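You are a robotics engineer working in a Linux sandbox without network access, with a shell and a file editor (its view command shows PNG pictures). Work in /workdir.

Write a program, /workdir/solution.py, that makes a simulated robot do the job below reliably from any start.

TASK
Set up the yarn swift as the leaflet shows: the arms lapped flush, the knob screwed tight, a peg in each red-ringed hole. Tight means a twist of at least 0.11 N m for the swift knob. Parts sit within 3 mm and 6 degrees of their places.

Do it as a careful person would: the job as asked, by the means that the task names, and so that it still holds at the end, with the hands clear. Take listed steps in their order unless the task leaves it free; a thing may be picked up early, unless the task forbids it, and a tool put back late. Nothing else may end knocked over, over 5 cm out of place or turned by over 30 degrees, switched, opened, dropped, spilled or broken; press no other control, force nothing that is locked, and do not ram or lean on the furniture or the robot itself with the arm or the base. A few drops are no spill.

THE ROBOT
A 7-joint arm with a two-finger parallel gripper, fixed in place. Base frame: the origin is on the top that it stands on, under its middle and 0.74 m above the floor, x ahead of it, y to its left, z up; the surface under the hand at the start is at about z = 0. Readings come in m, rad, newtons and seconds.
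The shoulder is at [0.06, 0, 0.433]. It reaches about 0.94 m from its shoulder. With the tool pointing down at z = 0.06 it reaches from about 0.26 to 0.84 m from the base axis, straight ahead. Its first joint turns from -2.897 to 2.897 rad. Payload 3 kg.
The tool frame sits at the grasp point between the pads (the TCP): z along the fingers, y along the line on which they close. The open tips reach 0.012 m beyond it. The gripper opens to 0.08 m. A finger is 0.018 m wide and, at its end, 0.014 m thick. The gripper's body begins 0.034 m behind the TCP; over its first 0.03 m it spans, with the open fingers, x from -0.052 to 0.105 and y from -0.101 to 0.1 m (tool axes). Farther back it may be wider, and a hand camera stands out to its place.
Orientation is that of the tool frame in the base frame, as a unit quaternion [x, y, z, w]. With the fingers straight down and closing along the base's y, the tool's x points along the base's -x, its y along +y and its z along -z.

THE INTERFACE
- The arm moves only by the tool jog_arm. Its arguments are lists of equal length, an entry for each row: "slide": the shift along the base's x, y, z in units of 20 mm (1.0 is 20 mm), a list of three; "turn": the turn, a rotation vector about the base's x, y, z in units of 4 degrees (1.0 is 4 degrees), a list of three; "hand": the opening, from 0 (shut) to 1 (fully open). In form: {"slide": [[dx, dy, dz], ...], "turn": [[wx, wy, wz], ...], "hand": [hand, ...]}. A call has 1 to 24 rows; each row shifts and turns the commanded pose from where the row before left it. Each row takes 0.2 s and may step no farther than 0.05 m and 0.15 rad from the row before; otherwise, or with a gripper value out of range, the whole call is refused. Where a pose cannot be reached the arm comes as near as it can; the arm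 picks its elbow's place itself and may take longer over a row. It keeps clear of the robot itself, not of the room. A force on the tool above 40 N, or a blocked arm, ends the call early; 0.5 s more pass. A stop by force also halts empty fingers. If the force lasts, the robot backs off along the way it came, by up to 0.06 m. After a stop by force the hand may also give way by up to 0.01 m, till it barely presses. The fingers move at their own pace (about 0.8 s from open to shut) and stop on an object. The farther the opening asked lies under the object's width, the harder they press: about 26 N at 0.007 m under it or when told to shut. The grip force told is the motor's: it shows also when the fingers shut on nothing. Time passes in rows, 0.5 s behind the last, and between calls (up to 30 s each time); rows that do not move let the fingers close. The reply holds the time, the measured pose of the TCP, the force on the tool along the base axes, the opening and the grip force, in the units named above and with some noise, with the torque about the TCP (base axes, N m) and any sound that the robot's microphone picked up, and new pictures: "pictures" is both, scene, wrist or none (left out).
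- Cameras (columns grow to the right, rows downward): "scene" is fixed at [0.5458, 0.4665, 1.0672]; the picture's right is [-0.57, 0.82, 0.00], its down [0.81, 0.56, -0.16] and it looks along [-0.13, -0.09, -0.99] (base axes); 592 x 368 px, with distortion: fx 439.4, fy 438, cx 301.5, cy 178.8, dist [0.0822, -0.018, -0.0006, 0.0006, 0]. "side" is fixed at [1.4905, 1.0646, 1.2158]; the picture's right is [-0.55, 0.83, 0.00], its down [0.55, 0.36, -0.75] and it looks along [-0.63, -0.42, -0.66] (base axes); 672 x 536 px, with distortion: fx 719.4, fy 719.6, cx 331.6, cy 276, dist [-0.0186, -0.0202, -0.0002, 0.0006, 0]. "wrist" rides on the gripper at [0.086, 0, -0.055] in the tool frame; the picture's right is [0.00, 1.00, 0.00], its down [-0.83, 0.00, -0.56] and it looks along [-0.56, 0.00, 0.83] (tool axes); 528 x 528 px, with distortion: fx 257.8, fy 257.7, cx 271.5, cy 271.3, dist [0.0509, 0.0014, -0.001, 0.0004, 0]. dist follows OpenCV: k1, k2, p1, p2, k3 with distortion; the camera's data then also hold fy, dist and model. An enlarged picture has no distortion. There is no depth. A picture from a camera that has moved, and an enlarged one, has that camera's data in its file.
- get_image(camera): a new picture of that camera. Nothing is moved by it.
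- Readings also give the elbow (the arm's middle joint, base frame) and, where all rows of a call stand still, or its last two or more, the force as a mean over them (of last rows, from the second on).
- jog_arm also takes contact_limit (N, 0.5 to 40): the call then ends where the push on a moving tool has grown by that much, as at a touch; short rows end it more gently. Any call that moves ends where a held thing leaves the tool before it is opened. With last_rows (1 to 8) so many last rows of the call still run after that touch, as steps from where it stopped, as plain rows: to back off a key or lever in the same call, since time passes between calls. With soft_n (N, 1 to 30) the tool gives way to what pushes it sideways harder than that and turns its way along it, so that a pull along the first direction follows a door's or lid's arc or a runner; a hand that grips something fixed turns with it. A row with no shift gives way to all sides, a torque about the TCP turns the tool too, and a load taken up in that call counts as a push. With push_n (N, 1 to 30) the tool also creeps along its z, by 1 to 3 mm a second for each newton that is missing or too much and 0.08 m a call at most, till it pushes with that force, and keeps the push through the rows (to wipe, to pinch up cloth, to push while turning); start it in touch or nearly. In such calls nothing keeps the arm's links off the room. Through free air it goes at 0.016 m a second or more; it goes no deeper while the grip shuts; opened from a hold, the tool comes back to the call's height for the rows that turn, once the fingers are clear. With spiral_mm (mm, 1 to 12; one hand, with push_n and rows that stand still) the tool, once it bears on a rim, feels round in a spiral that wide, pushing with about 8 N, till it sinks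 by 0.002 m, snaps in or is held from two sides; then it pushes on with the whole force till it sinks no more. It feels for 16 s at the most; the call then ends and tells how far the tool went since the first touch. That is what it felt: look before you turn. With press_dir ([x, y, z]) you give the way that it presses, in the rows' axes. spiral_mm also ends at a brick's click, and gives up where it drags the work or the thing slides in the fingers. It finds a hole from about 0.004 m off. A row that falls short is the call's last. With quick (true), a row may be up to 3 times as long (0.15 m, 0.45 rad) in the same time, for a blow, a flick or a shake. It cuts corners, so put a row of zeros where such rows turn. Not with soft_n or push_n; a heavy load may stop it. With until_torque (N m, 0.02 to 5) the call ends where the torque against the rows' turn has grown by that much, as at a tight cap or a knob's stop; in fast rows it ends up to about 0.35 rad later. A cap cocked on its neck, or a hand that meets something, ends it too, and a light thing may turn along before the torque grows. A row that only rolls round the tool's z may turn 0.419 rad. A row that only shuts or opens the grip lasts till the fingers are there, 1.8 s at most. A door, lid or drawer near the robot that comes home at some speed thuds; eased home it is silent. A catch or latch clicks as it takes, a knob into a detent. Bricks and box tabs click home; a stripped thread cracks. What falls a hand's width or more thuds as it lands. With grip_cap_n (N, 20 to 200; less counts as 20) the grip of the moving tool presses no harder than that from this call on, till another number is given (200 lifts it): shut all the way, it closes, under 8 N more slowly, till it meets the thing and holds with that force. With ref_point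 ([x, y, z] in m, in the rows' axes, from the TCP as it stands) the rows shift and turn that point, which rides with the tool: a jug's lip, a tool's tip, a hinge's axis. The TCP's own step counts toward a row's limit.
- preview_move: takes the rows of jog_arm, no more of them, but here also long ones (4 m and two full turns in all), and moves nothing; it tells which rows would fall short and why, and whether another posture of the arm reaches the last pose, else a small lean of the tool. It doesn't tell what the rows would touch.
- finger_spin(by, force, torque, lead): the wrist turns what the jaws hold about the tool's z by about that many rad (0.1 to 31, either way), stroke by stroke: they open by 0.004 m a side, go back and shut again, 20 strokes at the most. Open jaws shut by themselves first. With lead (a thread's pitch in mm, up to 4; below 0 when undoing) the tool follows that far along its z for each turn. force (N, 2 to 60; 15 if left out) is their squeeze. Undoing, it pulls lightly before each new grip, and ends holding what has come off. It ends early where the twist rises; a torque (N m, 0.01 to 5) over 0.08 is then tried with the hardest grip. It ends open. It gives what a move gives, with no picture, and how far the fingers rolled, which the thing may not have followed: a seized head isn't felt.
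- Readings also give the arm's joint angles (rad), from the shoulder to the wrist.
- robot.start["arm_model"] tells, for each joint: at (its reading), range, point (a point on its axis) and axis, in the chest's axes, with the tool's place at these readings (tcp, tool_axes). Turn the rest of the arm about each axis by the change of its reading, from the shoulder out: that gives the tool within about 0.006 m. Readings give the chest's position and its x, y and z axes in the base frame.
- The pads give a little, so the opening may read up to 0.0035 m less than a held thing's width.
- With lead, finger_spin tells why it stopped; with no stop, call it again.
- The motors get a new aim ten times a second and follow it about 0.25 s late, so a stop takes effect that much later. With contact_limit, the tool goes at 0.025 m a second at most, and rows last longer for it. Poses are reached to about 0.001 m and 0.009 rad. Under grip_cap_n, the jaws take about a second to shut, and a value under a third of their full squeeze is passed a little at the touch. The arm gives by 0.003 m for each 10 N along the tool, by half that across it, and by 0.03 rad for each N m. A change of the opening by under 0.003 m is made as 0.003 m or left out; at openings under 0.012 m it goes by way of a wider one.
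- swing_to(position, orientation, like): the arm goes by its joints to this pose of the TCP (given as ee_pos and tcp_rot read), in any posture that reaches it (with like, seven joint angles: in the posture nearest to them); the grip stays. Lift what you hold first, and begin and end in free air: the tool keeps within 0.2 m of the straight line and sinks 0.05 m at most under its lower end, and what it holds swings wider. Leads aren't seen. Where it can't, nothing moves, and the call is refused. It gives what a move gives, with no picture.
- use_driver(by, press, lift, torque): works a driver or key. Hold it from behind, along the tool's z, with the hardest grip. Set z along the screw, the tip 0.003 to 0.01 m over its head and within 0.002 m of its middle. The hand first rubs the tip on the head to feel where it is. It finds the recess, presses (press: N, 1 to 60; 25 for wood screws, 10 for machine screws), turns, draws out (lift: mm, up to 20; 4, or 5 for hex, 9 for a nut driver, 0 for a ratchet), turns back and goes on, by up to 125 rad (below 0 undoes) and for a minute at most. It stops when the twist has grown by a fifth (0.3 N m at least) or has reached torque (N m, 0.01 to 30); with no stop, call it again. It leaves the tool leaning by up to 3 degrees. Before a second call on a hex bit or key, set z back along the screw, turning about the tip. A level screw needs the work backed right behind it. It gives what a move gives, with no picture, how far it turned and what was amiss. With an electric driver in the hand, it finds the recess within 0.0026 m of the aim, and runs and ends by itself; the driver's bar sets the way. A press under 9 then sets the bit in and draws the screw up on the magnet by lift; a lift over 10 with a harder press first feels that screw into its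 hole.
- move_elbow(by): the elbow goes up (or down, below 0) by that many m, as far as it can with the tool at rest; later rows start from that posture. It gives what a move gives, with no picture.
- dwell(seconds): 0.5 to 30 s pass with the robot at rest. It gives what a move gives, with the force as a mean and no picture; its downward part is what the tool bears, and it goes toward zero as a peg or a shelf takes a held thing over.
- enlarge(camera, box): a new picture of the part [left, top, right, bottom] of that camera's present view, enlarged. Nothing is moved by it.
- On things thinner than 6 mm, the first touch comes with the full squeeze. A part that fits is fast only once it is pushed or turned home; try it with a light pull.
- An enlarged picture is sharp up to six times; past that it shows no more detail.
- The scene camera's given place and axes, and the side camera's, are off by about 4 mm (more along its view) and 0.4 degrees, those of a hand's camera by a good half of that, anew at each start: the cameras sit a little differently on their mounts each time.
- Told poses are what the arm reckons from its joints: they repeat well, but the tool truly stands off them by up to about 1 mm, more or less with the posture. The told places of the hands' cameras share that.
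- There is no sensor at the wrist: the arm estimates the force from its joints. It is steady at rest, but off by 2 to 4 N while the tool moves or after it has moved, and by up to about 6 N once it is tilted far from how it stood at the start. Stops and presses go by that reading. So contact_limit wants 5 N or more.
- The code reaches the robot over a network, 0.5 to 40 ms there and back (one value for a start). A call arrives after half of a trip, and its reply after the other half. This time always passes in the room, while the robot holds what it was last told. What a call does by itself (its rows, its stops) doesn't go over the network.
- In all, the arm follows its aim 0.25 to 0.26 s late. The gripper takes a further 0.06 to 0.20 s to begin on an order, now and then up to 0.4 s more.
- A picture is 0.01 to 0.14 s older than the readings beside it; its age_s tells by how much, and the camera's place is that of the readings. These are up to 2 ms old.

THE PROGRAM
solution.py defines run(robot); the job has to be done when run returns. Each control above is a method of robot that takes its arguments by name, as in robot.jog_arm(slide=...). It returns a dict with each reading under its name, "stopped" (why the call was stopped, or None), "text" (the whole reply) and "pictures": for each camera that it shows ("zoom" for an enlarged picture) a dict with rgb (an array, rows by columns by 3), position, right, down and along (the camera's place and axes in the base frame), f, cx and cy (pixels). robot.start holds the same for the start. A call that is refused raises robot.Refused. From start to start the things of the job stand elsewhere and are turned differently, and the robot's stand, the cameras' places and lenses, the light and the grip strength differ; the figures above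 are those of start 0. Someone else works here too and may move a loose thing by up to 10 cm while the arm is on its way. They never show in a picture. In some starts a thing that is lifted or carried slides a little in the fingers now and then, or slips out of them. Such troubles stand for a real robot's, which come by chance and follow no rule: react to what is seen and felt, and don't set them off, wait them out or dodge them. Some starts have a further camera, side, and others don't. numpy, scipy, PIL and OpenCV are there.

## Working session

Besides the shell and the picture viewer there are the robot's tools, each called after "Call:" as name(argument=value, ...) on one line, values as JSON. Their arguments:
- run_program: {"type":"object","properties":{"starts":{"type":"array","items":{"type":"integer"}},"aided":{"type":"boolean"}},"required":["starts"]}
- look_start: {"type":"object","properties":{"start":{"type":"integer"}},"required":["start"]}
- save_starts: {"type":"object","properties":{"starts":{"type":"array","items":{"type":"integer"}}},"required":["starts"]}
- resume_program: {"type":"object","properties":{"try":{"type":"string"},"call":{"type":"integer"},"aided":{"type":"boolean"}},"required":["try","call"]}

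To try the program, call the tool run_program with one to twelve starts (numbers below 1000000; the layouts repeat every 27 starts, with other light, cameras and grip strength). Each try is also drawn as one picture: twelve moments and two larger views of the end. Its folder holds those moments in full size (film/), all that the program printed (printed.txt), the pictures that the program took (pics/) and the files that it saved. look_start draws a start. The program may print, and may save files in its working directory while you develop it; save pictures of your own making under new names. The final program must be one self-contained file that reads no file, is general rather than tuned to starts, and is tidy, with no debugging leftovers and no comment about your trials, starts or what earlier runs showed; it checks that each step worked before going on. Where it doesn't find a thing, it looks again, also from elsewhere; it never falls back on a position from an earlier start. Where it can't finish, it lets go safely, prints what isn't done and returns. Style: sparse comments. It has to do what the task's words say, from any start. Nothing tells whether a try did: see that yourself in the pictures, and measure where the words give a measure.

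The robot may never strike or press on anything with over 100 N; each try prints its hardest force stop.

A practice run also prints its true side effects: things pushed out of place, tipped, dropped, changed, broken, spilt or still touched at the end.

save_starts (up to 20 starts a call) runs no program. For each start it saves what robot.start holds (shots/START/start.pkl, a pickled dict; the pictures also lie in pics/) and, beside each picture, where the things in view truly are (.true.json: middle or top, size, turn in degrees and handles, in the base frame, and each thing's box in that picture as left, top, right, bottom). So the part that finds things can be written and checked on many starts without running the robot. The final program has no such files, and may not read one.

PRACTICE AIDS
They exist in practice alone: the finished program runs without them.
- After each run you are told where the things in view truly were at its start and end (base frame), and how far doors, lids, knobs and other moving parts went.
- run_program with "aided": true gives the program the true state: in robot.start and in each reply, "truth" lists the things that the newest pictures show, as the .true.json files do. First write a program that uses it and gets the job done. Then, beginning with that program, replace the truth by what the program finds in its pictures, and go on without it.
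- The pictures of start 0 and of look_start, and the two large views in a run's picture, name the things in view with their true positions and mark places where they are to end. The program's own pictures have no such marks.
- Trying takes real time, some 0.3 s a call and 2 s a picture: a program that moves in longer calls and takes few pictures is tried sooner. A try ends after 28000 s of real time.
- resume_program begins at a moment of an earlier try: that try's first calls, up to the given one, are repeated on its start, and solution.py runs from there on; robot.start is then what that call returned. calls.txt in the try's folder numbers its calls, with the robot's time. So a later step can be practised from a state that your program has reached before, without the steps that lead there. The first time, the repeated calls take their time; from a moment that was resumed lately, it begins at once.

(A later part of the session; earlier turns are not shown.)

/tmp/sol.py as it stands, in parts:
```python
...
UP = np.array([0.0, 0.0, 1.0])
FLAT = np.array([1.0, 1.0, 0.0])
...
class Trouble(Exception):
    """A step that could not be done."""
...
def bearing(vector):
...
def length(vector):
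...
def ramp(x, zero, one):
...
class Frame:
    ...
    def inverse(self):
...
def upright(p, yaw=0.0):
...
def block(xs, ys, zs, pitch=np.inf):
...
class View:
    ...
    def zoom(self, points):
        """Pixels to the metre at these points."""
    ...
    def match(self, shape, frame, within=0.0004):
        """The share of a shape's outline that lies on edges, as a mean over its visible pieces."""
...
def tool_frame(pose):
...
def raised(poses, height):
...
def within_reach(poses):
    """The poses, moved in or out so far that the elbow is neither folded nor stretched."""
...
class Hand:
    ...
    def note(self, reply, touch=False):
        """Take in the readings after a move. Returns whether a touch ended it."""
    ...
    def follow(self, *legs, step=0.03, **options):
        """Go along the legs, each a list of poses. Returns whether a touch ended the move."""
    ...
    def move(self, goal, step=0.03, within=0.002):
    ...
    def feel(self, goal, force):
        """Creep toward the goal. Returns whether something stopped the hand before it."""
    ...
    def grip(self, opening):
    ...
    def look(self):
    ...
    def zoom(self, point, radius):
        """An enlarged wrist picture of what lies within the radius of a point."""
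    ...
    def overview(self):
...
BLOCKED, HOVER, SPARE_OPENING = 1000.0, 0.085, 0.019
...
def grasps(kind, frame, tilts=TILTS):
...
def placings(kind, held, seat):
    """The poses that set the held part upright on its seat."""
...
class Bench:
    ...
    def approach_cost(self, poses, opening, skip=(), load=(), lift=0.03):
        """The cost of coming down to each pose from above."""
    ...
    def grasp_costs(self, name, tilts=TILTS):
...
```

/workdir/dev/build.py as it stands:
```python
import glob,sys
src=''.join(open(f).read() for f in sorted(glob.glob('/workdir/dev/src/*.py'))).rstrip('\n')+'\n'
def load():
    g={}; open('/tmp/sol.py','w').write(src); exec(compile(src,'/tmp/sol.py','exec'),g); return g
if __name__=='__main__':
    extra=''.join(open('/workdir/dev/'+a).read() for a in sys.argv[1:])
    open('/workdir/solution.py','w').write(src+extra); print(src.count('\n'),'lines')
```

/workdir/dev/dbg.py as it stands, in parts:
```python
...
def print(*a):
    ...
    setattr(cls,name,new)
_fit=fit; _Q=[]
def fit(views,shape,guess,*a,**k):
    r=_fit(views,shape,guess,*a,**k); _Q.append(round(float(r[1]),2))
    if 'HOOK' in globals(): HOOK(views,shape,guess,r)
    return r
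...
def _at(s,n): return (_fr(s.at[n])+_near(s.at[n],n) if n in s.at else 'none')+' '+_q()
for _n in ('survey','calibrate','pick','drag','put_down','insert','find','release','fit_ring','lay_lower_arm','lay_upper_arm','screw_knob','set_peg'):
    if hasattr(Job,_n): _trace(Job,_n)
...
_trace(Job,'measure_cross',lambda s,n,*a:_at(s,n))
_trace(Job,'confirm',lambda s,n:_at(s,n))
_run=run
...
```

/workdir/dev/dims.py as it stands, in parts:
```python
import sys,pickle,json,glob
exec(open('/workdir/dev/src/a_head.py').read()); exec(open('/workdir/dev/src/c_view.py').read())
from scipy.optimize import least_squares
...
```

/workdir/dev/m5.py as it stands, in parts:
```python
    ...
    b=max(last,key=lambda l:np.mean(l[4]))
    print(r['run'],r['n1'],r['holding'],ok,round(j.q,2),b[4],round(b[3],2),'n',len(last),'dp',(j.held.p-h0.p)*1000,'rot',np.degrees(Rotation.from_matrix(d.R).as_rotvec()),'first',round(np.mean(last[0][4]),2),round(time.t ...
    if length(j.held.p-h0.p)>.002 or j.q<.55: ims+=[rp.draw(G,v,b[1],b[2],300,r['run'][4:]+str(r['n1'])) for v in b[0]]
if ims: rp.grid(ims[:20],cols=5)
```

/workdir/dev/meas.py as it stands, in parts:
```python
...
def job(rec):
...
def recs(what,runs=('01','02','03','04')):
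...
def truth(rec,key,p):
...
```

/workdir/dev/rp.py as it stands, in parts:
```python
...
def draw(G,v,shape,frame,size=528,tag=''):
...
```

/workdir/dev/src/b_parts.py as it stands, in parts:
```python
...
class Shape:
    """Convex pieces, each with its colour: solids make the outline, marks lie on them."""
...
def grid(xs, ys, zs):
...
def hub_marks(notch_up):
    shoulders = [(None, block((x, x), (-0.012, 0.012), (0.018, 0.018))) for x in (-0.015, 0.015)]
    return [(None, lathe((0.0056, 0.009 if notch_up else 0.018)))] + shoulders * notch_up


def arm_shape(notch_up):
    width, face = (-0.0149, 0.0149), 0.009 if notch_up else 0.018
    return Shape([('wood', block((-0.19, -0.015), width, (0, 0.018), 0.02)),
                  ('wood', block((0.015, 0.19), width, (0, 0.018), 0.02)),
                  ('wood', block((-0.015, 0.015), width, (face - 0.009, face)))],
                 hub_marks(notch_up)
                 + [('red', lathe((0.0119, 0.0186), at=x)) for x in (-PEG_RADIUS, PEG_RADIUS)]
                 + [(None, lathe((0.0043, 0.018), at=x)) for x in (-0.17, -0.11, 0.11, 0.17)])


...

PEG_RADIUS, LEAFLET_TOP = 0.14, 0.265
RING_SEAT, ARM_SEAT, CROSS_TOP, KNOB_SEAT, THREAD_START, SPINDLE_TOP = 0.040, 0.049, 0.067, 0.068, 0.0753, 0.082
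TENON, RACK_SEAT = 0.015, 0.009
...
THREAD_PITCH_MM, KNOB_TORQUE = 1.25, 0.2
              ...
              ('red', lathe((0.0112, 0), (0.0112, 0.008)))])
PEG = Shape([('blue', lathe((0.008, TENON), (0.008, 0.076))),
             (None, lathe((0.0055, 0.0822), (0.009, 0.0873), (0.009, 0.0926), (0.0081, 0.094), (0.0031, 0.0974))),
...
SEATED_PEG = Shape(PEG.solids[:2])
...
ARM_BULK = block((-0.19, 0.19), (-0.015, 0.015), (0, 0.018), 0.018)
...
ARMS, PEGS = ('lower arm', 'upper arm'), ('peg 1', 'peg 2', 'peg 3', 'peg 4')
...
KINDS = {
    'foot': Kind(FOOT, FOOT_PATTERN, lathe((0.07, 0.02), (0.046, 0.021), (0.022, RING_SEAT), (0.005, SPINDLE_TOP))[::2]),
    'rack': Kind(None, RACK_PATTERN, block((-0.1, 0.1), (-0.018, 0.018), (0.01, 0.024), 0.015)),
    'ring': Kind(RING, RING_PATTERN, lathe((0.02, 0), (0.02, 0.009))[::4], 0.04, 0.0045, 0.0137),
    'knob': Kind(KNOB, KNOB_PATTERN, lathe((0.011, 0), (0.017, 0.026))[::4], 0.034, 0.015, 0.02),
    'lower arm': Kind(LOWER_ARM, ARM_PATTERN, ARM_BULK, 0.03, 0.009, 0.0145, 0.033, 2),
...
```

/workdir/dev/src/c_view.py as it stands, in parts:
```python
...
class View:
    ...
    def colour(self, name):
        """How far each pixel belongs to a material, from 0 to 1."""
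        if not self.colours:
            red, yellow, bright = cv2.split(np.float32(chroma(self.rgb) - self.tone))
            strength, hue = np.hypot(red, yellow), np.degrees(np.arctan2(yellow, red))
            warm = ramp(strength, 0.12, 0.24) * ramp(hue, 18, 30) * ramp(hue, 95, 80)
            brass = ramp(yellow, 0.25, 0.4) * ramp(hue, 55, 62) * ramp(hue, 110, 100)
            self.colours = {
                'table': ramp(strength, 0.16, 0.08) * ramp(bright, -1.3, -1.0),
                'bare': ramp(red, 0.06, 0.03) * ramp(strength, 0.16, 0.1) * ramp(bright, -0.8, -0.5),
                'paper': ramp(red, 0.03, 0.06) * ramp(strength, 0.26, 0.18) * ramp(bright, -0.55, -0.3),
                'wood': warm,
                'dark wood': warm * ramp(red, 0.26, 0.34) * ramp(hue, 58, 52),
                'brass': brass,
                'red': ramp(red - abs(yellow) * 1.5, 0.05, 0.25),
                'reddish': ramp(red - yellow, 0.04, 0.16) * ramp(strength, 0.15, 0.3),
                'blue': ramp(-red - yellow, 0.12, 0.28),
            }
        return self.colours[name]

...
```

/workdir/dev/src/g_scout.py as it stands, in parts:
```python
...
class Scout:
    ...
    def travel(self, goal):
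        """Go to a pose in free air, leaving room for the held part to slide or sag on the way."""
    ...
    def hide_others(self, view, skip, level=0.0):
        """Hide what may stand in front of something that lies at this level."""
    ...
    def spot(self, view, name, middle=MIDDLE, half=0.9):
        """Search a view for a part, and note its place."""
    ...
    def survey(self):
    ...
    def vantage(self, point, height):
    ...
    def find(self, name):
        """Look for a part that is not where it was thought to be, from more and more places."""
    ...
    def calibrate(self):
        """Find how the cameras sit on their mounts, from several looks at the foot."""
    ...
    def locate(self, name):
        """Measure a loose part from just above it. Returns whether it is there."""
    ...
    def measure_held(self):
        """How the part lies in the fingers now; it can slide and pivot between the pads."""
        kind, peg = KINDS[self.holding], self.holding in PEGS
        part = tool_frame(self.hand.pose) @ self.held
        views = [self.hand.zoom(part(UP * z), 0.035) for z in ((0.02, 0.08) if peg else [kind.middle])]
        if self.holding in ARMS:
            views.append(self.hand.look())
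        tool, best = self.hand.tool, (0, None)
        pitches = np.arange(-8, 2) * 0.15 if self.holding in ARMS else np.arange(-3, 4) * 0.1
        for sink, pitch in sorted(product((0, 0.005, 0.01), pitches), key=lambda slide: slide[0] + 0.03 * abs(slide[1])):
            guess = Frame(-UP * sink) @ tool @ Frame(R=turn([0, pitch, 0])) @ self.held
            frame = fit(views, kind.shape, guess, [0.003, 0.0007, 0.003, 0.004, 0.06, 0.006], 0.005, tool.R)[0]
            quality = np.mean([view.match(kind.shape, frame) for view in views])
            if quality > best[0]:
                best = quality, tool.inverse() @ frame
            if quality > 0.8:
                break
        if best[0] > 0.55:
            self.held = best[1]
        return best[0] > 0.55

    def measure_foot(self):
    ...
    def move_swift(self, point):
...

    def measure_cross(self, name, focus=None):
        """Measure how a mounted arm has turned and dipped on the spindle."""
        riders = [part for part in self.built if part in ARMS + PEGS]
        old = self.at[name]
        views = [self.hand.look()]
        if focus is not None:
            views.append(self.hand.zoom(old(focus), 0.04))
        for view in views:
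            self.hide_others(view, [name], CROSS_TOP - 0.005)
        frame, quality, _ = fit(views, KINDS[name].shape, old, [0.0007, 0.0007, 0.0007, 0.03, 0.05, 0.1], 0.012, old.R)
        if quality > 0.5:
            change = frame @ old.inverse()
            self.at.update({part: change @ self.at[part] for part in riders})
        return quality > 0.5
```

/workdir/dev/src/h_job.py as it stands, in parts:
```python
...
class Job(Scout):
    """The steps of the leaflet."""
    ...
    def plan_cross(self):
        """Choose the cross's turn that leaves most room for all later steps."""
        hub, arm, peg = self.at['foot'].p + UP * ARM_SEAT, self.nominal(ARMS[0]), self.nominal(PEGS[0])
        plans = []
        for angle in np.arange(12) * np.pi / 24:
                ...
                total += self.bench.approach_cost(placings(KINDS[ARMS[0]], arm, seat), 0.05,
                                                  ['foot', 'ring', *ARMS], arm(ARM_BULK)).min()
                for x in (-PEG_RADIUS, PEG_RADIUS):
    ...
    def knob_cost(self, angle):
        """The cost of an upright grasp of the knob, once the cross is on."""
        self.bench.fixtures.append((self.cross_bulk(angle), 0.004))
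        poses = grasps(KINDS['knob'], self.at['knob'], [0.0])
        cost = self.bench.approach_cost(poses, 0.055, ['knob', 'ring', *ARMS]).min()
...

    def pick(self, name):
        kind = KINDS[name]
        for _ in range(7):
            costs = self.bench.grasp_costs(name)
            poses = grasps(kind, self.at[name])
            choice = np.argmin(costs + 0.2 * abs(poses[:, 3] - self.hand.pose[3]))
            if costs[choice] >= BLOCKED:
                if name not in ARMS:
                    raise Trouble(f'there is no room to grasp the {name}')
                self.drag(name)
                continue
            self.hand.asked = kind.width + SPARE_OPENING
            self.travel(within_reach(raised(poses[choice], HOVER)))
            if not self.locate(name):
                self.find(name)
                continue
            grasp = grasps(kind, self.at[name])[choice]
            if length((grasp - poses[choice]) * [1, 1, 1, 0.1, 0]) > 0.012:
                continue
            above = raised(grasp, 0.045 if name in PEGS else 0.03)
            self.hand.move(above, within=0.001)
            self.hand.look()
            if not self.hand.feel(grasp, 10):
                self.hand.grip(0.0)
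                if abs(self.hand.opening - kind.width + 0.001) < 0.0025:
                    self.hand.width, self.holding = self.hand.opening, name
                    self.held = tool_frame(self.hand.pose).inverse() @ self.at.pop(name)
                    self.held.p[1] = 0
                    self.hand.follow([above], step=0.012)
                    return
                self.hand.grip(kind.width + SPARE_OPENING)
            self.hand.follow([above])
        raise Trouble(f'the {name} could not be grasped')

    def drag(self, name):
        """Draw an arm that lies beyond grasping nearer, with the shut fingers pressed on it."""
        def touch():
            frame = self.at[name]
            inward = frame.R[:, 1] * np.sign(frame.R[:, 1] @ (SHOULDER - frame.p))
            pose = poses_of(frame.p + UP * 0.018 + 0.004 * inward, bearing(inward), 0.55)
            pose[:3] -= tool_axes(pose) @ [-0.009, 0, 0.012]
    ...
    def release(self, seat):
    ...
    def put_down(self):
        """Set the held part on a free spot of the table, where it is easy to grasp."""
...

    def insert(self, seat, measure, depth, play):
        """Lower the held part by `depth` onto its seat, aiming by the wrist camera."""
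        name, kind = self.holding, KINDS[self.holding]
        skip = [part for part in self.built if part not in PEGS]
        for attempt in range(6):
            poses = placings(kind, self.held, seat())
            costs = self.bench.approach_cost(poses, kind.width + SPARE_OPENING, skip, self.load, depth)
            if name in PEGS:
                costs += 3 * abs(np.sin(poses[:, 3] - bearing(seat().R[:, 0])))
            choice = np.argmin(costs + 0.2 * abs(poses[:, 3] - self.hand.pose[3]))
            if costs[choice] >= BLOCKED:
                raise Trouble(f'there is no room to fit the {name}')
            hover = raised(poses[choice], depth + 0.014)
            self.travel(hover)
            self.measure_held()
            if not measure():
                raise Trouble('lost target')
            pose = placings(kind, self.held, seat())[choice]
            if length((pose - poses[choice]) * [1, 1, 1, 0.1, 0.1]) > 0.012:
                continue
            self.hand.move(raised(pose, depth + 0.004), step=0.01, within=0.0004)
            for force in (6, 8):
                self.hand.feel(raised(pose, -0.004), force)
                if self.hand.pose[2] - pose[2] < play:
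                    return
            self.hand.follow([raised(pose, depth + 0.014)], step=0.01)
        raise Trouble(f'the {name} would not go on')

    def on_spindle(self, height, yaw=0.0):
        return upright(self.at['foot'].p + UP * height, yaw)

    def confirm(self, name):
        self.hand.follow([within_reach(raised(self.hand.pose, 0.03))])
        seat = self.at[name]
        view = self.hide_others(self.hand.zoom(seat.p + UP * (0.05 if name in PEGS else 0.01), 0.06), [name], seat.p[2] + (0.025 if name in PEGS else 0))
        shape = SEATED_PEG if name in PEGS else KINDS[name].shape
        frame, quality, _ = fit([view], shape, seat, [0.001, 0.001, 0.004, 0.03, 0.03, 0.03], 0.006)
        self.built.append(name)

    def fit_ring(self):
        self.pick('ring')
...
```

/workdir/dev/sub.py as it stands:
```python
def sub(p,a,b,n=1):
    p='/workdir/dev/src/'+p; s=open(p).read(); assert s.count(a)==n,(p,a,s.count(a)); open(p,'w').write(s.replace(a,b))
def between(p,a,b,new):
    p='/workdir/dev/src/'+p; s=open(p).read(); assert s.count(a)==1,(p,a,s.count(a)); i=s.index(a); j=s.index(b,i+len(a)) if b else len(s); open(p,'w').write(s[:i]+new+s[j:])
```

View /workdir/view/r.png

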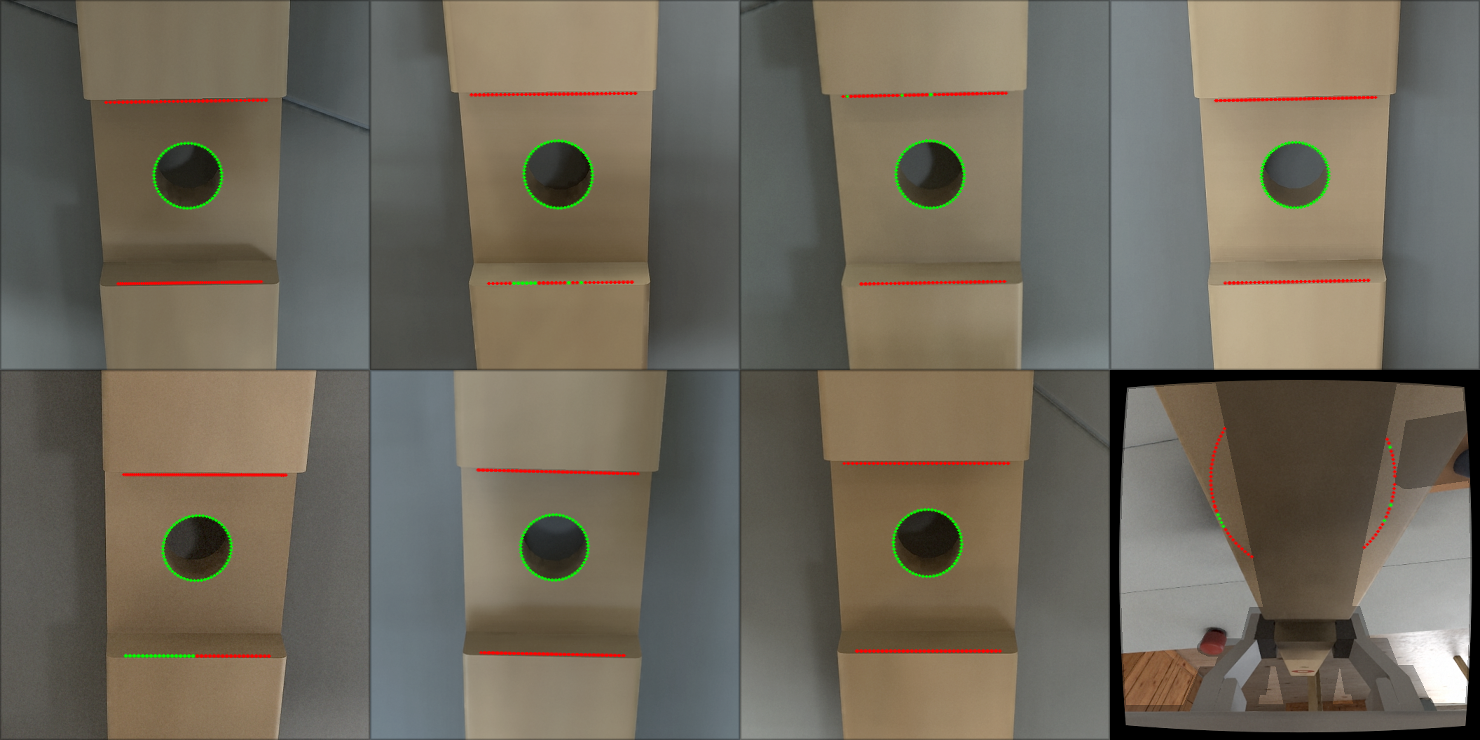

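```bash
cd /workdir/dev; cat > p.py <<'E'
from sub import *
sub('b_parts.py',"for x in (-0.015, 0.015)]","for x in (-NOTCH, NOTCH)]")
sub('b_parts.py',"block((-0.19, -0.015), width","block((-0.19, -NOTCH), width")
sub('b_parts.py',"block((0.015, 0.19), width","block((NOTCH, 0.19), width")
sub('b_parts.py',"block((-0.015, 0.015), width","block((-NOTCH, NOTCH), width")
sub('b_parts.py',"PEG_RADIUS, LEAFLET_TOP = 0.14, 0.265","PEG_RADIUS, NOTCH, LEAFLET_TOP = 0.14, 0.0154, 0.265")
sub('g_scout.py',"np.arange(-8, 2) * 0.15","np.arange(-8, 6) * 0.15")
between('g_scout.py',"    def measure_cross(self",None,'''    def measure_cross(self, name, focus=None, turns=(0,)):
        """Measure how a mounted arm has turned and dipped on the spindle."""
        old = self.at[name]
        views = [self.hand.look()]
        if focus is not None:
            views.append(self.hand.zoom(old(focus), 0.04))
        for view in views:
            self.hide_others(view, [name], CROSS_TOP - 0.005)
        frame, quality, _ = max((fit(views, KINDS[name].shape, old @ upright((0, 0, 0), yaw),
                                     [0.0007, 0.0007, 0.0007, 0.03, 0.05, 0.1], 0.012, old.R) for yaw in turns),
                                key=lambda result: result[1])
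        if quality > 0.55:
            change = frame @ old.inverse()
            self.at.update({part: change @ self.at[part] for part in self.built if part in ARMS + PEGS})
        return quality > 0.55

    def find_swift(self):
        """Look for the foot and what is on it again, after it has been shifted or spun."""
        for _ in range(3):
            self.travel(self.vantage(self.at['foot'].p, 0.26))
            if self.measure_foot():
                if 'lower arm' not in self.built or self.measure_cross('lower arm', turns=np.arange(-8, 9) * 0.1):
                    return
            places = {name: self.at.pop(name) for name in self.built}
            self.at['foot'] = places['foot']
            self.find('foot')
            point = self.at['foot'].p
            self.at.update(places)
            self.move_swift(point)
        raise Trouble('the swift cannot be measured')
''')
sub('h_job.py',"['foot', 'ring', *ARMS], arm(ARM_BULK)).min()","['foot', 'ring', *ARMS], [(arm, KINDS[ARMS[0]].box)]).min()")
sub('h_job.py','''        """The cost of an upright grasp of the knob, once the cross is on."""''','''        """The cost of grasping the knob once the cross is on."""''')
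sub('h_job.py',"poses = grasps(KINDS['knob'], self.at['knob'], [0.0])","poses = grasps(KINDS['knob'], self.at['knob'])[::2]")
between('h_job.py',"    def pick(self","    def drag(",'''    def pick(self, name):
        kind = KINDS[name]
        for _ in range(8):
            costs = self.bench.grasp_costs(name)
            poses = grasps(kind, self.at[name])
            choice = np.argmin(costs + 0.2 * abs(poses[:, 3] - self.hand.pose[3]))
            if costs[choice] < BLOCKED:
                if self.grasp(name, choice):
                    return
            elif name in ARMS:
                self.drag(name)
            else:
                raise Trouble(f'there is no room to grasp the {name}')
        raise Trouble(f'the {name} could not be grasped')

    def grasp(self, name, choice):
        """Come down on a part, measuring it on the way. Returns whether it is now held."""
        kind = KINDS[name]
        self.hand.asked = kind.width + SPARE_OPENING
        pose = grasps(kind, self.at[name])[choice]
        for height in (HOVER, 0.045 if name in PEGS else 0.03):
            if height == HOVER:
                self.travel(within_reach(raised(pose, height)))
            else:
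                self.hand.move(raised(pose, height))
            if not self.locate(name):
                self.find(name)
                return False
            pose, planned = grasps(kind, self.at[name])[choice], pose
            if length((pose - planned) * [1, 1, 1, 0.1, 0]) > 0.012:
                return False
        self.hand.move(raised(pose, height), within=0.001)
        if not self.hand.feel(pose, 10):
            self.hand.grip(0.0)
            if abs(self.hand.opening - kind.width + 0.001) < 0.0025:
                self.hand.width, self.holding = self.hand.opening, name
                self.held = tool_frame(self.hand.pose).inverse() @ self.at.pop(name)
                self.held.p[1] = 0
            else:
                self.hand.grip(kind.width + SPARE_OPENING)
        self.hand.follow([raised(pose, height)], step=0.012)
        return self.holding is not None

''')
between('h_job.py',"    def insert(self",None,'''    def insert(self, seat, measure, depth, play):
        """Lower the held part by `depth` onto its seat, aiming by the wrist camera.

        Returns False where the way that it is held leaves no room for that.
        """
        name, kind = self.holding, KINDS[self.holding]
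        skip = [part for part in self.built if part not in PEGS]
        lift = 0.11 if name in ARMS else 0.0
        for _ in range(8):
            poses = placings(kind, self.held, seat())
            costs = self.bench.approach_cost(poses, kind.width + SPARE_OPENING, skip, self.load, depth)
            if name in PEGS:
                costs += 3 * abs(np.sin(poses[:, 3] - bearing(seat().R[:, 0])))
            choice = np.argmin(costs + 0.2 * abs(poses[:, 3] - self.hand.pose[3]))
            if costs[choice] >= BLOCKED or not -0.5 < poses[choice, 4] < 0.8:
                return False
            self.travel(within_reach(raised(poses[choice], depth + 0.014 + lift)))
            self.measure_held()
            if lift or abs(placings(kind, self.held, seat())[choice, 4] - poses[choice, 4]) > 0.1:
                lift = 0.0
                continue
            if not measure():
                self.find_swift()
                continue
            pose = placings(kind, self.held, seat())[choice]
            if length((pose - poses[choice]) * [1, 1, 1, 0.1, 0.1]) > 0.012:
                continue
            self.hand.move(raised(pose, depth + 0.004), step=0.01, within=0.0004)
            for force in (6, 8):
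                self.hand.feel(raised(pose, -0.004), force)
                if self.hand.pose[2] - pose[2] < play:
                    return True
            self.hand.follow([raised(pose, depth + 0.014)], step=0.01)
        raise Trouble(f'the {name} would not go on')

    def mount(self, name, seat, measure, depth, play=0.003):
        """Fetch a part and seat it, until it is seen to be in its place."""
        for _ in range(5):
            try:
                self.pick(name)
                if not self.insert(seat, measure, depth, play):
                    self.put_down()
                    continue
                if name == 'knob':
                    self.tighten()
                self.release(self.on_spindle(KNOB_SEAT) if name == 'knob' else seat())
                if self.confirm(name):
                    self.built.append(name)
                    return
                raise Trouble('not confirmed')
            except Dropped:
                self.holding = None
                self.hand.look()
                self.hand.overview()
                self.travel(raised(self.hand.pose, 0.1))
                self.hand.look()
                raise
        raise Trouble(f'the {name} could not be fitted')

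    def confirm(self, name):
        """Whether the part that was just let go sits on its seat."""
        self.hand.follow([within_reach(raised(self.hand.pose, 0.03))])
        seat, peg = self.at[name], name in PEGS
        shape = SEATED_PEG if peg else KINDS[name].shape
        views = [self.hand.zoom(seat.p + UP * (0.05 if peg else 0.01), 0.06)]
        if name in ARMS:
            views.append(self.hand.look())
        for view in views:
            self.hide_others(view, [name], seat.p[2] + (0.025 if peg else 0.004))
        frame, quality, _ = fit(views, shape, seat, [0.0007, 0.0007, 0.005, 0.03, 0.03, 0.03], 0.006)
        return quality > 0.5 and length(frame.p - seat.p) < 0.003 and frame.R[2, 2] > np.cos(0.1)

    def tighten(self):
        """Screw the knob home, from a square grasp on the spindle's axis."""
        kind, pose = KINDS['knob'], self.hand.pose
        square = np.r_[self.at['foot'].p + UP * (THREAD_START + kind.height), pose[3], 0]
        self.hand.width, self.holding = 0.0, None
        if length((pose - square) * [1, 1, 0.5, 0, 0.06]) > 0.002:
            self.hand.grip(kind.width + SPARE_OPENING)
            self.hand.move(square, step=0.008, within=0.0005)
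        self.holding, rolled = 'knob', 0.0
        for _ in range(4):
            reply = self.hand.robot.finger_spin(by=25, force=15, torque=KNOB_TORQUE, lead=THREAD_PITCH_MM)
            self.hand.note(reply, touch=True)
            if 'torque asked for' in (reply['stopped'] or ''):
                return
        raise Trouble('the knob does not come tight')

    def on_spindle(self, height, yaw=0.0):
        return upright(self.at['foot'].p + UP * height, yaw)

    def fit_ring(self):
        self.mount('ring', lambda: self.on_spindle(RING_SEAT), self.measure_foot, SPINDLE_TOP - RING_SEAT, 0.004)

    def lay_lower_arm(self):
        self.spot(self.hand.overview(), 'rack', self.at['rack'].p, 0.12)
        self.plan_cross()
        if self.knob_cost(self.angle) > 25:
            self.pick('knob')
            self.put_down()
        self.mount('lower arm', lambda: self.on_spindle(ARM_SEAT, self.angle), self.measure_foot, SPINDLE_TOP - ARM_SEAT)

    def lay_upper_arm(self):
        self.mount('upper arm', lambda: self.on_spindle(ARM_SEAT, bearing(self.at['lower arm'].R[:, 1])),
                   lambda: self.measure_foot() and self.measure_cross('lower arm'), SPINDLE_TOP - ARM_SEAT)

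    def screw_knob(self):
        self.mount('knob', lambda: self.on_spindle(THREAD_START), self.measure_foot, SPINDLE_TOP - THREAD_START)

    def set_peg(self, arm, x):
        def seat():
            return upright(self.at[arm]((x, 0, 0.018)) * FLAT + UP * (CROSS_TOP - TENON), bearing(self.at[arm].R[:, 0]))

        name = min((peg for peg in PEGS if peg not in self.built), key=lambda peg: self.bench.grasp_costs(peg).min())
        self.mount(name, seat, lambda: self.measure_cross(arm, (x, 0, 0.018)), TENON + 0.004)

    def work(self):
        self.survey()
        self.calibrate()
        self.fit_ring()
        self.lay_lower_arm()
        self.lay_upper_arm()
        self.screw_knob()
        for arm, x in product(ARMS, (-PEG_RADIUS, PEG_RADIUS)):
            self.set_peg(arm, x)
        self.travel(self.vantage(self.at['foot'].p, 0.35))


def run(robot):
    Job(robot).work()
''')
E
python3 p.py; sed -i "s/'insert','find',/'insert','find','find_swift','tighten',/; s/_trace(Job,'confirm',lambda s,n:_at(s,n))/_trace(Job,'confirm',lambda s,n:_at(s,n)+' fit '+_fr(_F[0]))/; s/_fit=fit; _Q=\[\]/_fit=fit; _Q=[]; _F=[0]/; s/    if 'HOOK' in globals/    _F[0]=r[0]\n    if 'HOOK' in globals/" dbg.py
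cat > q.py <<'E'
from meas import *
_fit=G['fit']; last=[]
def f2(views,shape,guess,*a,**k):
    r=_fit(views,shape,guess,*a,**k); last.append((views,shape,r[0],r[1])); return r
G['fit']=f2; ims=[]
for r in recs('confirm',['014','015']):
    j=job(r); j.hand.follow=lambda *a,**k:0; n=r['args'][0]
    if n in ARMS: j.hand.look=lambda:j.hand.zoom(j.at[n].p,.06)
    ok=j.confirm(n); v,s,f,q=last[-1]; t=truth(r,n,f.p)
    if n in PEGS or q<.8 or not ok: print(r['run'],r['n1'],n,ok,round(q,2),round(v[0].match(s,f),2),(f.p-j.at[n].p)*1000,np.degrees(f.R[:2,2]),t and (t['centre'][2],t['tilt']))
    if q<.7: ims.append(rp.draw(G,v[0],s,f,300,r['run'][4:]+str(r['n1'])))
rp.grid(ims[:15],cols=5)
E
python3 q.py;  python3 m7.py locate 014 015 | grep 'lower arm'| cut -c1-190
```

```text
014_start0 52 ring True 0.76 0.75 [0.3 0.4 0.4] [0.  0.1] (0.045, 0)
014_start0 139 peg 4 True 0.87 0.9 [-0.3 -0.1 -0.7] [-0.7  0.2] (0.1, 0)
014_start0 162 peg 1 True 0.93 0.93 [ 0.7  0.6 -1. ] [-0. -0.] (0.1, 0)
014_start0 184 peg 3 True 0.93 0.96 [ 0.2  1.3 -1.1] [0.2 0.1] (0.1, 0)
014_start0 204 peg 2 False 0.14 0.19 [ 0.2 -0.3  5.8] [ 1.  -2.8] (0.1, 0)
015_start1 54 ring True 0.77 0.75 [0.1 0.1 0.2] [-0.1  0.3] (0.045, 0)
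015_start2 47 ring True 0.73 0.7 [ 0.5 -0.   0.9] [-0.   0.3] (0.045, 0)
015_start2 148 peg 1 False 0.14 0.18 [ 0.   0.1 -1.3] [0.5 0.9] (0.009, 89)
015_start2 170 peg 2 False 0.54 0.52 [-1.3 -2.7  8.9] [-0.6 -1.5] (0.115, 0)
015_start2 193 peg 3 False 0.16 0.25 [-2.  -2.1  2.4] [0.  3.1] (0.076, 89)
015_start2 215 peg 4 False 0.14 0.16 [ 0.3 -0.2  4.2] [ 3.  -1.5] (0.009, 89)
015_start3 39 ring True 0.75 0.75 [0.3 0.2 0.5] [-0.6  0.1] (0.045, 0)
015_start3 144 peg 4 True 0.73 0.77 [-0.3  0.5 -1.3] [0.5 0.2] (0.1, 0)
015_start3 171 peg 3 False 0.16 0.19 [-0.3 -0.2  5.8] [-3.2 -1.9] (0.057, 0)
015_start3 194 peg 2 True 0.87 0.89 [ 0.1  0.3 -0.9] [-0.1 -0.1] (0.1, 0)
015_start3 221 peg 1 False 0.15 0.2 [-0.  -0.3  4.3] [-0.4 -3.5] (0.075, 89)
015_start5 38 ring True 0.72 0.69 [ 0.1 -0.  -0.1] [-0.9  0.6] None
015_start5 136 peg 4 True 0.66 0.68 [-0.2  0.3 -2.2] [0.2 0.2] (0.1, 0)
015_start5 159 peg 3 True 0.84 0.87 [ 0.3 -0.4 -1.5] [0.1 0.2] (0.1, 0)
015_start5 182 peg 2 True 0.6 0.64 [-0.2 -0.  -1.6] [-0.4  0.4] (0.1, 0)
015_start5 206 peg 1 True 0.83 0.86 [-0.4  0.2 -1.1] [-0.3  0.3] (0.1, 0)
015_start6 151 peg 1 False 0.22 0.27 [2.2 6.3 8.6] [-2.  -5.4] (0.076, 89)
015_start6 175 peg 4 True 0.84 0.87 [ 0.8  0.6 -1.2] [ 0.2 -0.1] (0.1, 0)
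015_start6 197 peg 2 True 0.95 0.96 [ 0.6 -0.1 -1.3] [ 0.  -0.1] (0.1, 0)
015_start6 222 peg 3 True 0.94 0.96 [ 0.9 -1.  -0.9] [-0.1  0. ] (0.1, 0)
014_start0 55 locate lower arm True [(0.5, [0.44, 0.59])] [1.0, 0.38] chg [-0.1  0.3  0. ] err [-0.3 -0.1]
015_start1 59 locate lower arm True [(0.58, [0.46, 0.64])] [0.98, 0.38] chg [ 0.2 -0.2  0. ] err [0.5 0.3]
015_start2 50 locate lower arm True [(0.52, [0.4, 0.61])] [1.0, 0.34] chg [0.2 0.1 0. ] err [ 0.2 -0.8]
015_start3 42 locate lower arm True [(0.49, [0.38, 0.62])] [1.0, 0.37] chg [-0.2  0.1  0. ] err [0.  0.1]
015_start4 75 locate lower arm True [(0.43, [0.13, 0.73])] [0.76, 0.53] chg [4.9 5.8 0. ] err [ 1.3 -1.1]
015_start5 41 locate lower arm True [(0.46, [0.36, 0.55])] [1.0, 0.34] chg [-0.3  0.   0. ] err 
015_start6 52 locate lower arm True [(0.45, [0.4, 0.51])] [1.0, 0.3] chg [0.  0.2 0. ] err [-1.2  0.3]
```

View /workdir/view/r.png

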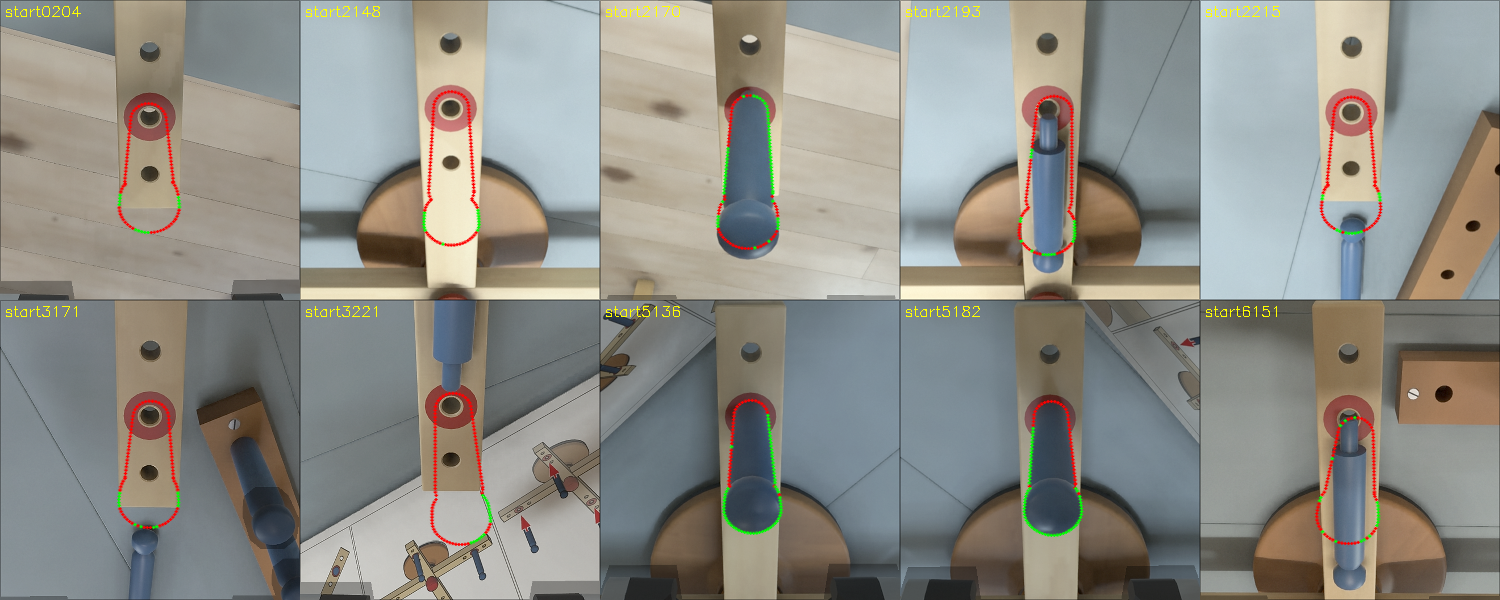

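```bash
cd /workdir/dev; cat > p.py <<'E'
from sub import *
sub('c_view.py',"                'blue': ramp(-red - yellow, 0.12, 0.28),\n","                'blue': ramp(-red - yellow, 0.12, 0.28),\n                'bluish': ramp(-red - yellow - 0.15 * np.clip(bright, -1, 0), 0.04, 0.24),\n")
sub('b_parts.py',"PEG = Shape([('blue'","PEG = Shape([('bluish'")
E
python3 p.py; python3 q.py | grep peg | cut -c1-60; sed -i 's/round(j.q,2)/0/; s/ or j.q<.55//' m5.py; python3 m5.py .8 014 015 | grep peg | cut -c1-150 | sed 's/np.float64//g'; python3 m7.py locate 014 015 | grep peg | cut -c1-120
```

```text
014_start0 139 peg 4 True 0.98 0.99 [-1.1 -0.3 -0.5] [-0.   
014_start0 162 peg 1 True 0.97 0.98 [ 0.7  0.6 -1. ] [-0. -0
014_start0 184 peg 3 True 0.96 0.99 [ 0.2  1.3 -1.1] [0.2 0.
014_start0 204 peg 2 False 0.14 0.19 [ 0.2 -0.3  5.8] [ 1.  
015_start2 148 peg 1 False 0.14 0.18 [ 0.   0.1 -1.3] [0.5 0
015_start2 170 peg 2 False 0.55 0.55 [-1.  -2.5  8.6] [-1.  
015_start2 193 peg 3 False 0.2 0.26 [-3.4 -3.7  2.6] [1.3 3.
015_start2 215 peg 4 False 0.14 0.16 [ 0.3 -0.2  4.2] [ 3.  
015_start3 144 peg 4 True 0.81 0.83 [-0.3  0.5 -1.2] [0.4 0.
015_start3 171 peg 3 False 0.16 0.19 [-0.3 -0.2  5.8] [-3.2 
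015_start3 194 peg 2 True 0.99 0.98 [ 0.2  0.1 -0.8] [-0.2  
015_start3 221 peg 1 False 0.15 0.2 [-0.  -0.3  4.3] [-0.4 -
015_start5 136 peg 4 True 0.93 0.94 [-0.1  0.2 -1.7] [-0.1  
015_start5 159 peg 3 True 0.98 1.0 [ 0.6 -0.2 -1.3] [-0.1  0
015_start5 182 peg 2 True 0.87 0.89 [-0.5  0.3 -1. ] [-0. -0
015_start5 206 peg 1 True 1.0 0.99 [-0.7  0.6 -1. ] [0. 0.] 
015_start6 151 peg 1 False 0.22 0.28 [2.4 4.9 5.3] [-1.3 -3.
015_start6 175 peg 4 True 0.98 0.98 [ 0.8  0.6 -1.1] [ 0.2 -
015_start6 197 peg 2 True 0.99 0.99 [ 0.6 -0.1 -1.3] [ 0.  -
015_start6 222 peg 3 True 0.98 0.99 [ 0.9 -1.  -0.9] [-0.1  
014_start0 128 peg 4 True 0 [(1.0), (1.0)] 1.0 n 1 dp [ 0.5 -0.2 -0.1] rot [-0.2 -0.5  0.1] first 1.0 0.2
014_start0 151 peg 1 True 0 [(1.0), (1.0)] 1.0 n 1 dp [0.1 0.  0.1] rot [-0.3 -0.2  0. ] first 1.0 0.2
014_start0 173 peg 3 True 0 [(1.0), (1.0)] 1.0 n 1 dp [-0.3 -0.5 -0.2] rot [-0.  -0.7 -0. ] first 1.0 0.2
014_start0 193 peg 2 True 0 [(1.0), (1.0)] 0.98 n 1 dp [-0.1 -0.1  0. ] rot [-0.4  0.1 -0.1] first 1.0 0.2
015_start2 138 peg 1 True 0 [(1.0), (0.77)] 0.93 n 1 dp [ 0.1 -0.1  0.3] rot [ 0.2 -0.3 -0. ] first 0.88 0.2
015_start2 159 peg 2 True 0 [(0.98), (0.77)] 0.93 n 1 dp [0.8 0.5 0.2] rot [-0.3  0.2 -0. ] first 0.88 0.1
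015_start2 182 peg 3 True 0 [(1.0), (0.61)] 0.88 n 1 dp [-0.  -0.1 -0.2] rot [ 0.2  0.  -0.1] first 0.8 0.1
015_start2 204 peg 4 True 0 [(1.0), (0.79)] 0.95 n 1 dp [0.4 0.5 0.2] rot [-0.4  0.   0. ] first 0.9 0.1
015_start3 133 peg 4 True 0 [(1.0), (0.81)] 0.96 n 1 dp [-0.2  0.2 -0.1] rot [-0.2 -0.1 -0. ] first 0.9 0.2
015_start3 155 peg 3 True 0 [(1.0), (0.92)] 0.97 n 7 dp [ 0.5 -0.3  8.2] rot [0.1 0.9 0. ] first 0.58 0.9
015_start3 183 peg 2 True 0 [(0.99), (0.79)] 0.94 n 1 dp [ 0.7 -0.1 -0.5] rot [ 0.1  0.2 -0. ] first 0.89 0.2
015_start3 207 peg 1 True 0 [(0.95), (0.94)] 0.98 n 1 dp [0.  0.1 0.1] rot [-0.2  0.  -0.1] first 0.94 0.2
015_start5 126 peg 4 True 0 [(0.95), (0.93)] 0.97 n 1 dp [-0.2  0.3  0.2] rot [-0.1  0.  -0. ] first 0.94 0.2
015_start5 148 peg 3 True 0 [(1.0), (0.93)] 0.99 n 1 dp [-0.7 -0.2 -0. ] rot [ 0.3 -0.2  0.1] first 0.97 0.2
015_start5 171 peg 2 True 0 [(0.99), (0.92)] 0.98 n 1 dp [-0.8  0.4 -0.3] rot [-0.2 -0.4 -0.1] first 0.96 0.2
015_start5 195 peg 1 True 0 [(1.0), (0.75)] 0.93 n 1 dp [-0.3  0.4  0.1] rot [-0.2  0.  -0. ] first 0.88 0.2
015_start6 137 peg 1 True 0 [(1.0), (0.81)] 0.94 n 1 dp [ 0.5  0.2 -0. ] rot [-0.2 -0.2  0. ] first 0.9 0.2
015_start6 164 peg 4 True 0 [(1.0), (0.89)] 0.98 n 14 dp [-4.1  0.2  8. ] rot [-0.1 -6.7  0. ] first 0.6 1.8
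015_start6 186 peg 2 True 0 [(1.0), (0.83)] 0.95 n 1 dp [-0.  -0.4  0.1] rot [ 0.3  0.1 -0. ] first 0.92 0.2
015_start6 211 peg 3 True 0 [(1.0), (0.85)] 0.95 n 1 dp [ 0.8 -0.3 -0.4] rot [ 0.2  0.2 -0. ] first 0.92 0.2
014_start0 121 locate peg 4 True [(0.77, [0.77])]  chg [ 0.6  0.2 -0. ] err [ 0.1 -0.3]
014_start0 142 locate peg 1 True [(0.96, [0.99])]  chg [-0.2 -0.   0. ] err [ 1.2 -0.4]
014_start0 164 locate peg 3 True [(0.93, [0.97])]  chg [-0.1  0.1  0. ] err [ 0.8 -0.6]
014_start0 186 locate peg 2 True [(0.97, [0.97])]  chg [-0.2 -0.6  0. ] err [ 0.7 -0.2]
015_start2 129 locate peg 1 True [(0.88, [0.91])]  chg [ 0.4 -0.5  0. ] err [-1.   0.5]
015_start2 150 locate peg 2 True [(0.86, [0.89])]  chg [ 0.4 -0.5  0. ] err [-0.8  0.3]
015_start2 172 locate peg 3 True [(0.92, [0.96])]  chg [ 0.6 -0.7  0. ] err [-0.4 -0.2]
015_start2 195 locate peg 4 True [(0.7, [0.67])]  chg [ 0.4 -0.2  0. ] err [-0.7  0.2]
015_start3 123 locate peg 4 True [(0.95, [0.95])]  chg [0.2 0.2 0. ] err [-0.3 -0.2]
015_start3 146 locate peg 3 True [(0.81, [0.78])]  chg [-0.4 -0.4  0. ] err [-0.4 -0.1]
015_start3 173 locate peg 2 True [(0.9, [0.9])]  chg [-0.4 -0.1 -0. ] err [-0.2  0.2]
015_start3 198 locate peg 1 True [(0.85, [0.89])]  chg [ 0.1 -0.3  0. ] err [0.1 0.3]
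015_start5 116 locate peg 4 True [(0.9, [0.9])]  chg [-0.4 -0.1  0. ] err [ 0.6 -0.2]
015_start5 139 locate peg 3 True [(0.91, [0.93])]  chg [-0.2 -0.2  0. ] err [ 0.5 -0.1]
015_start5 161 locate peg 2 True [(0.9, [0.91])]  chg [-0.1 -0.1  0. ] err [ 0.5 -0.4]
015_start5 185 locate peg 1 True [(0.98, [1.0])]  chg [0.1 0.2 0. ] err [ 0.9 -0.2]
015_start6 127 locate peg 1 True [(0.84, [0.88])]  chg [ 0.4 -0.5  0. ] err [-1.7  0.3]
015_start6 153 locate peg 4 True [(0.95, [0.94])]  chg [-0.5  0.4  0. ] err [-0.3 -0.4]
015_start6 177 locate peg 2 True [(0.95, [0.94])]  chg [-0.3  0.3  0. ] err [-0.9  0.1]
015_start6 199 locate peg 3 True [(1.0, [1.0])]  chg [-0.7  0.8  0. ] err [-0.9 -0.4]
```

```bash
cd /workdir/dev; sed -i 's/length(frame.p - seat.p) < 0.003 and/length(frame.p - seat.p) < (0.005 if peg else 0.003) and/' src/h_job.py; python3 build.py dbg.py; python3 -m pyflakes ../solution.py 2>&1 | head
```

```text
1309 lines
python3.13: No module named pyflakes
```

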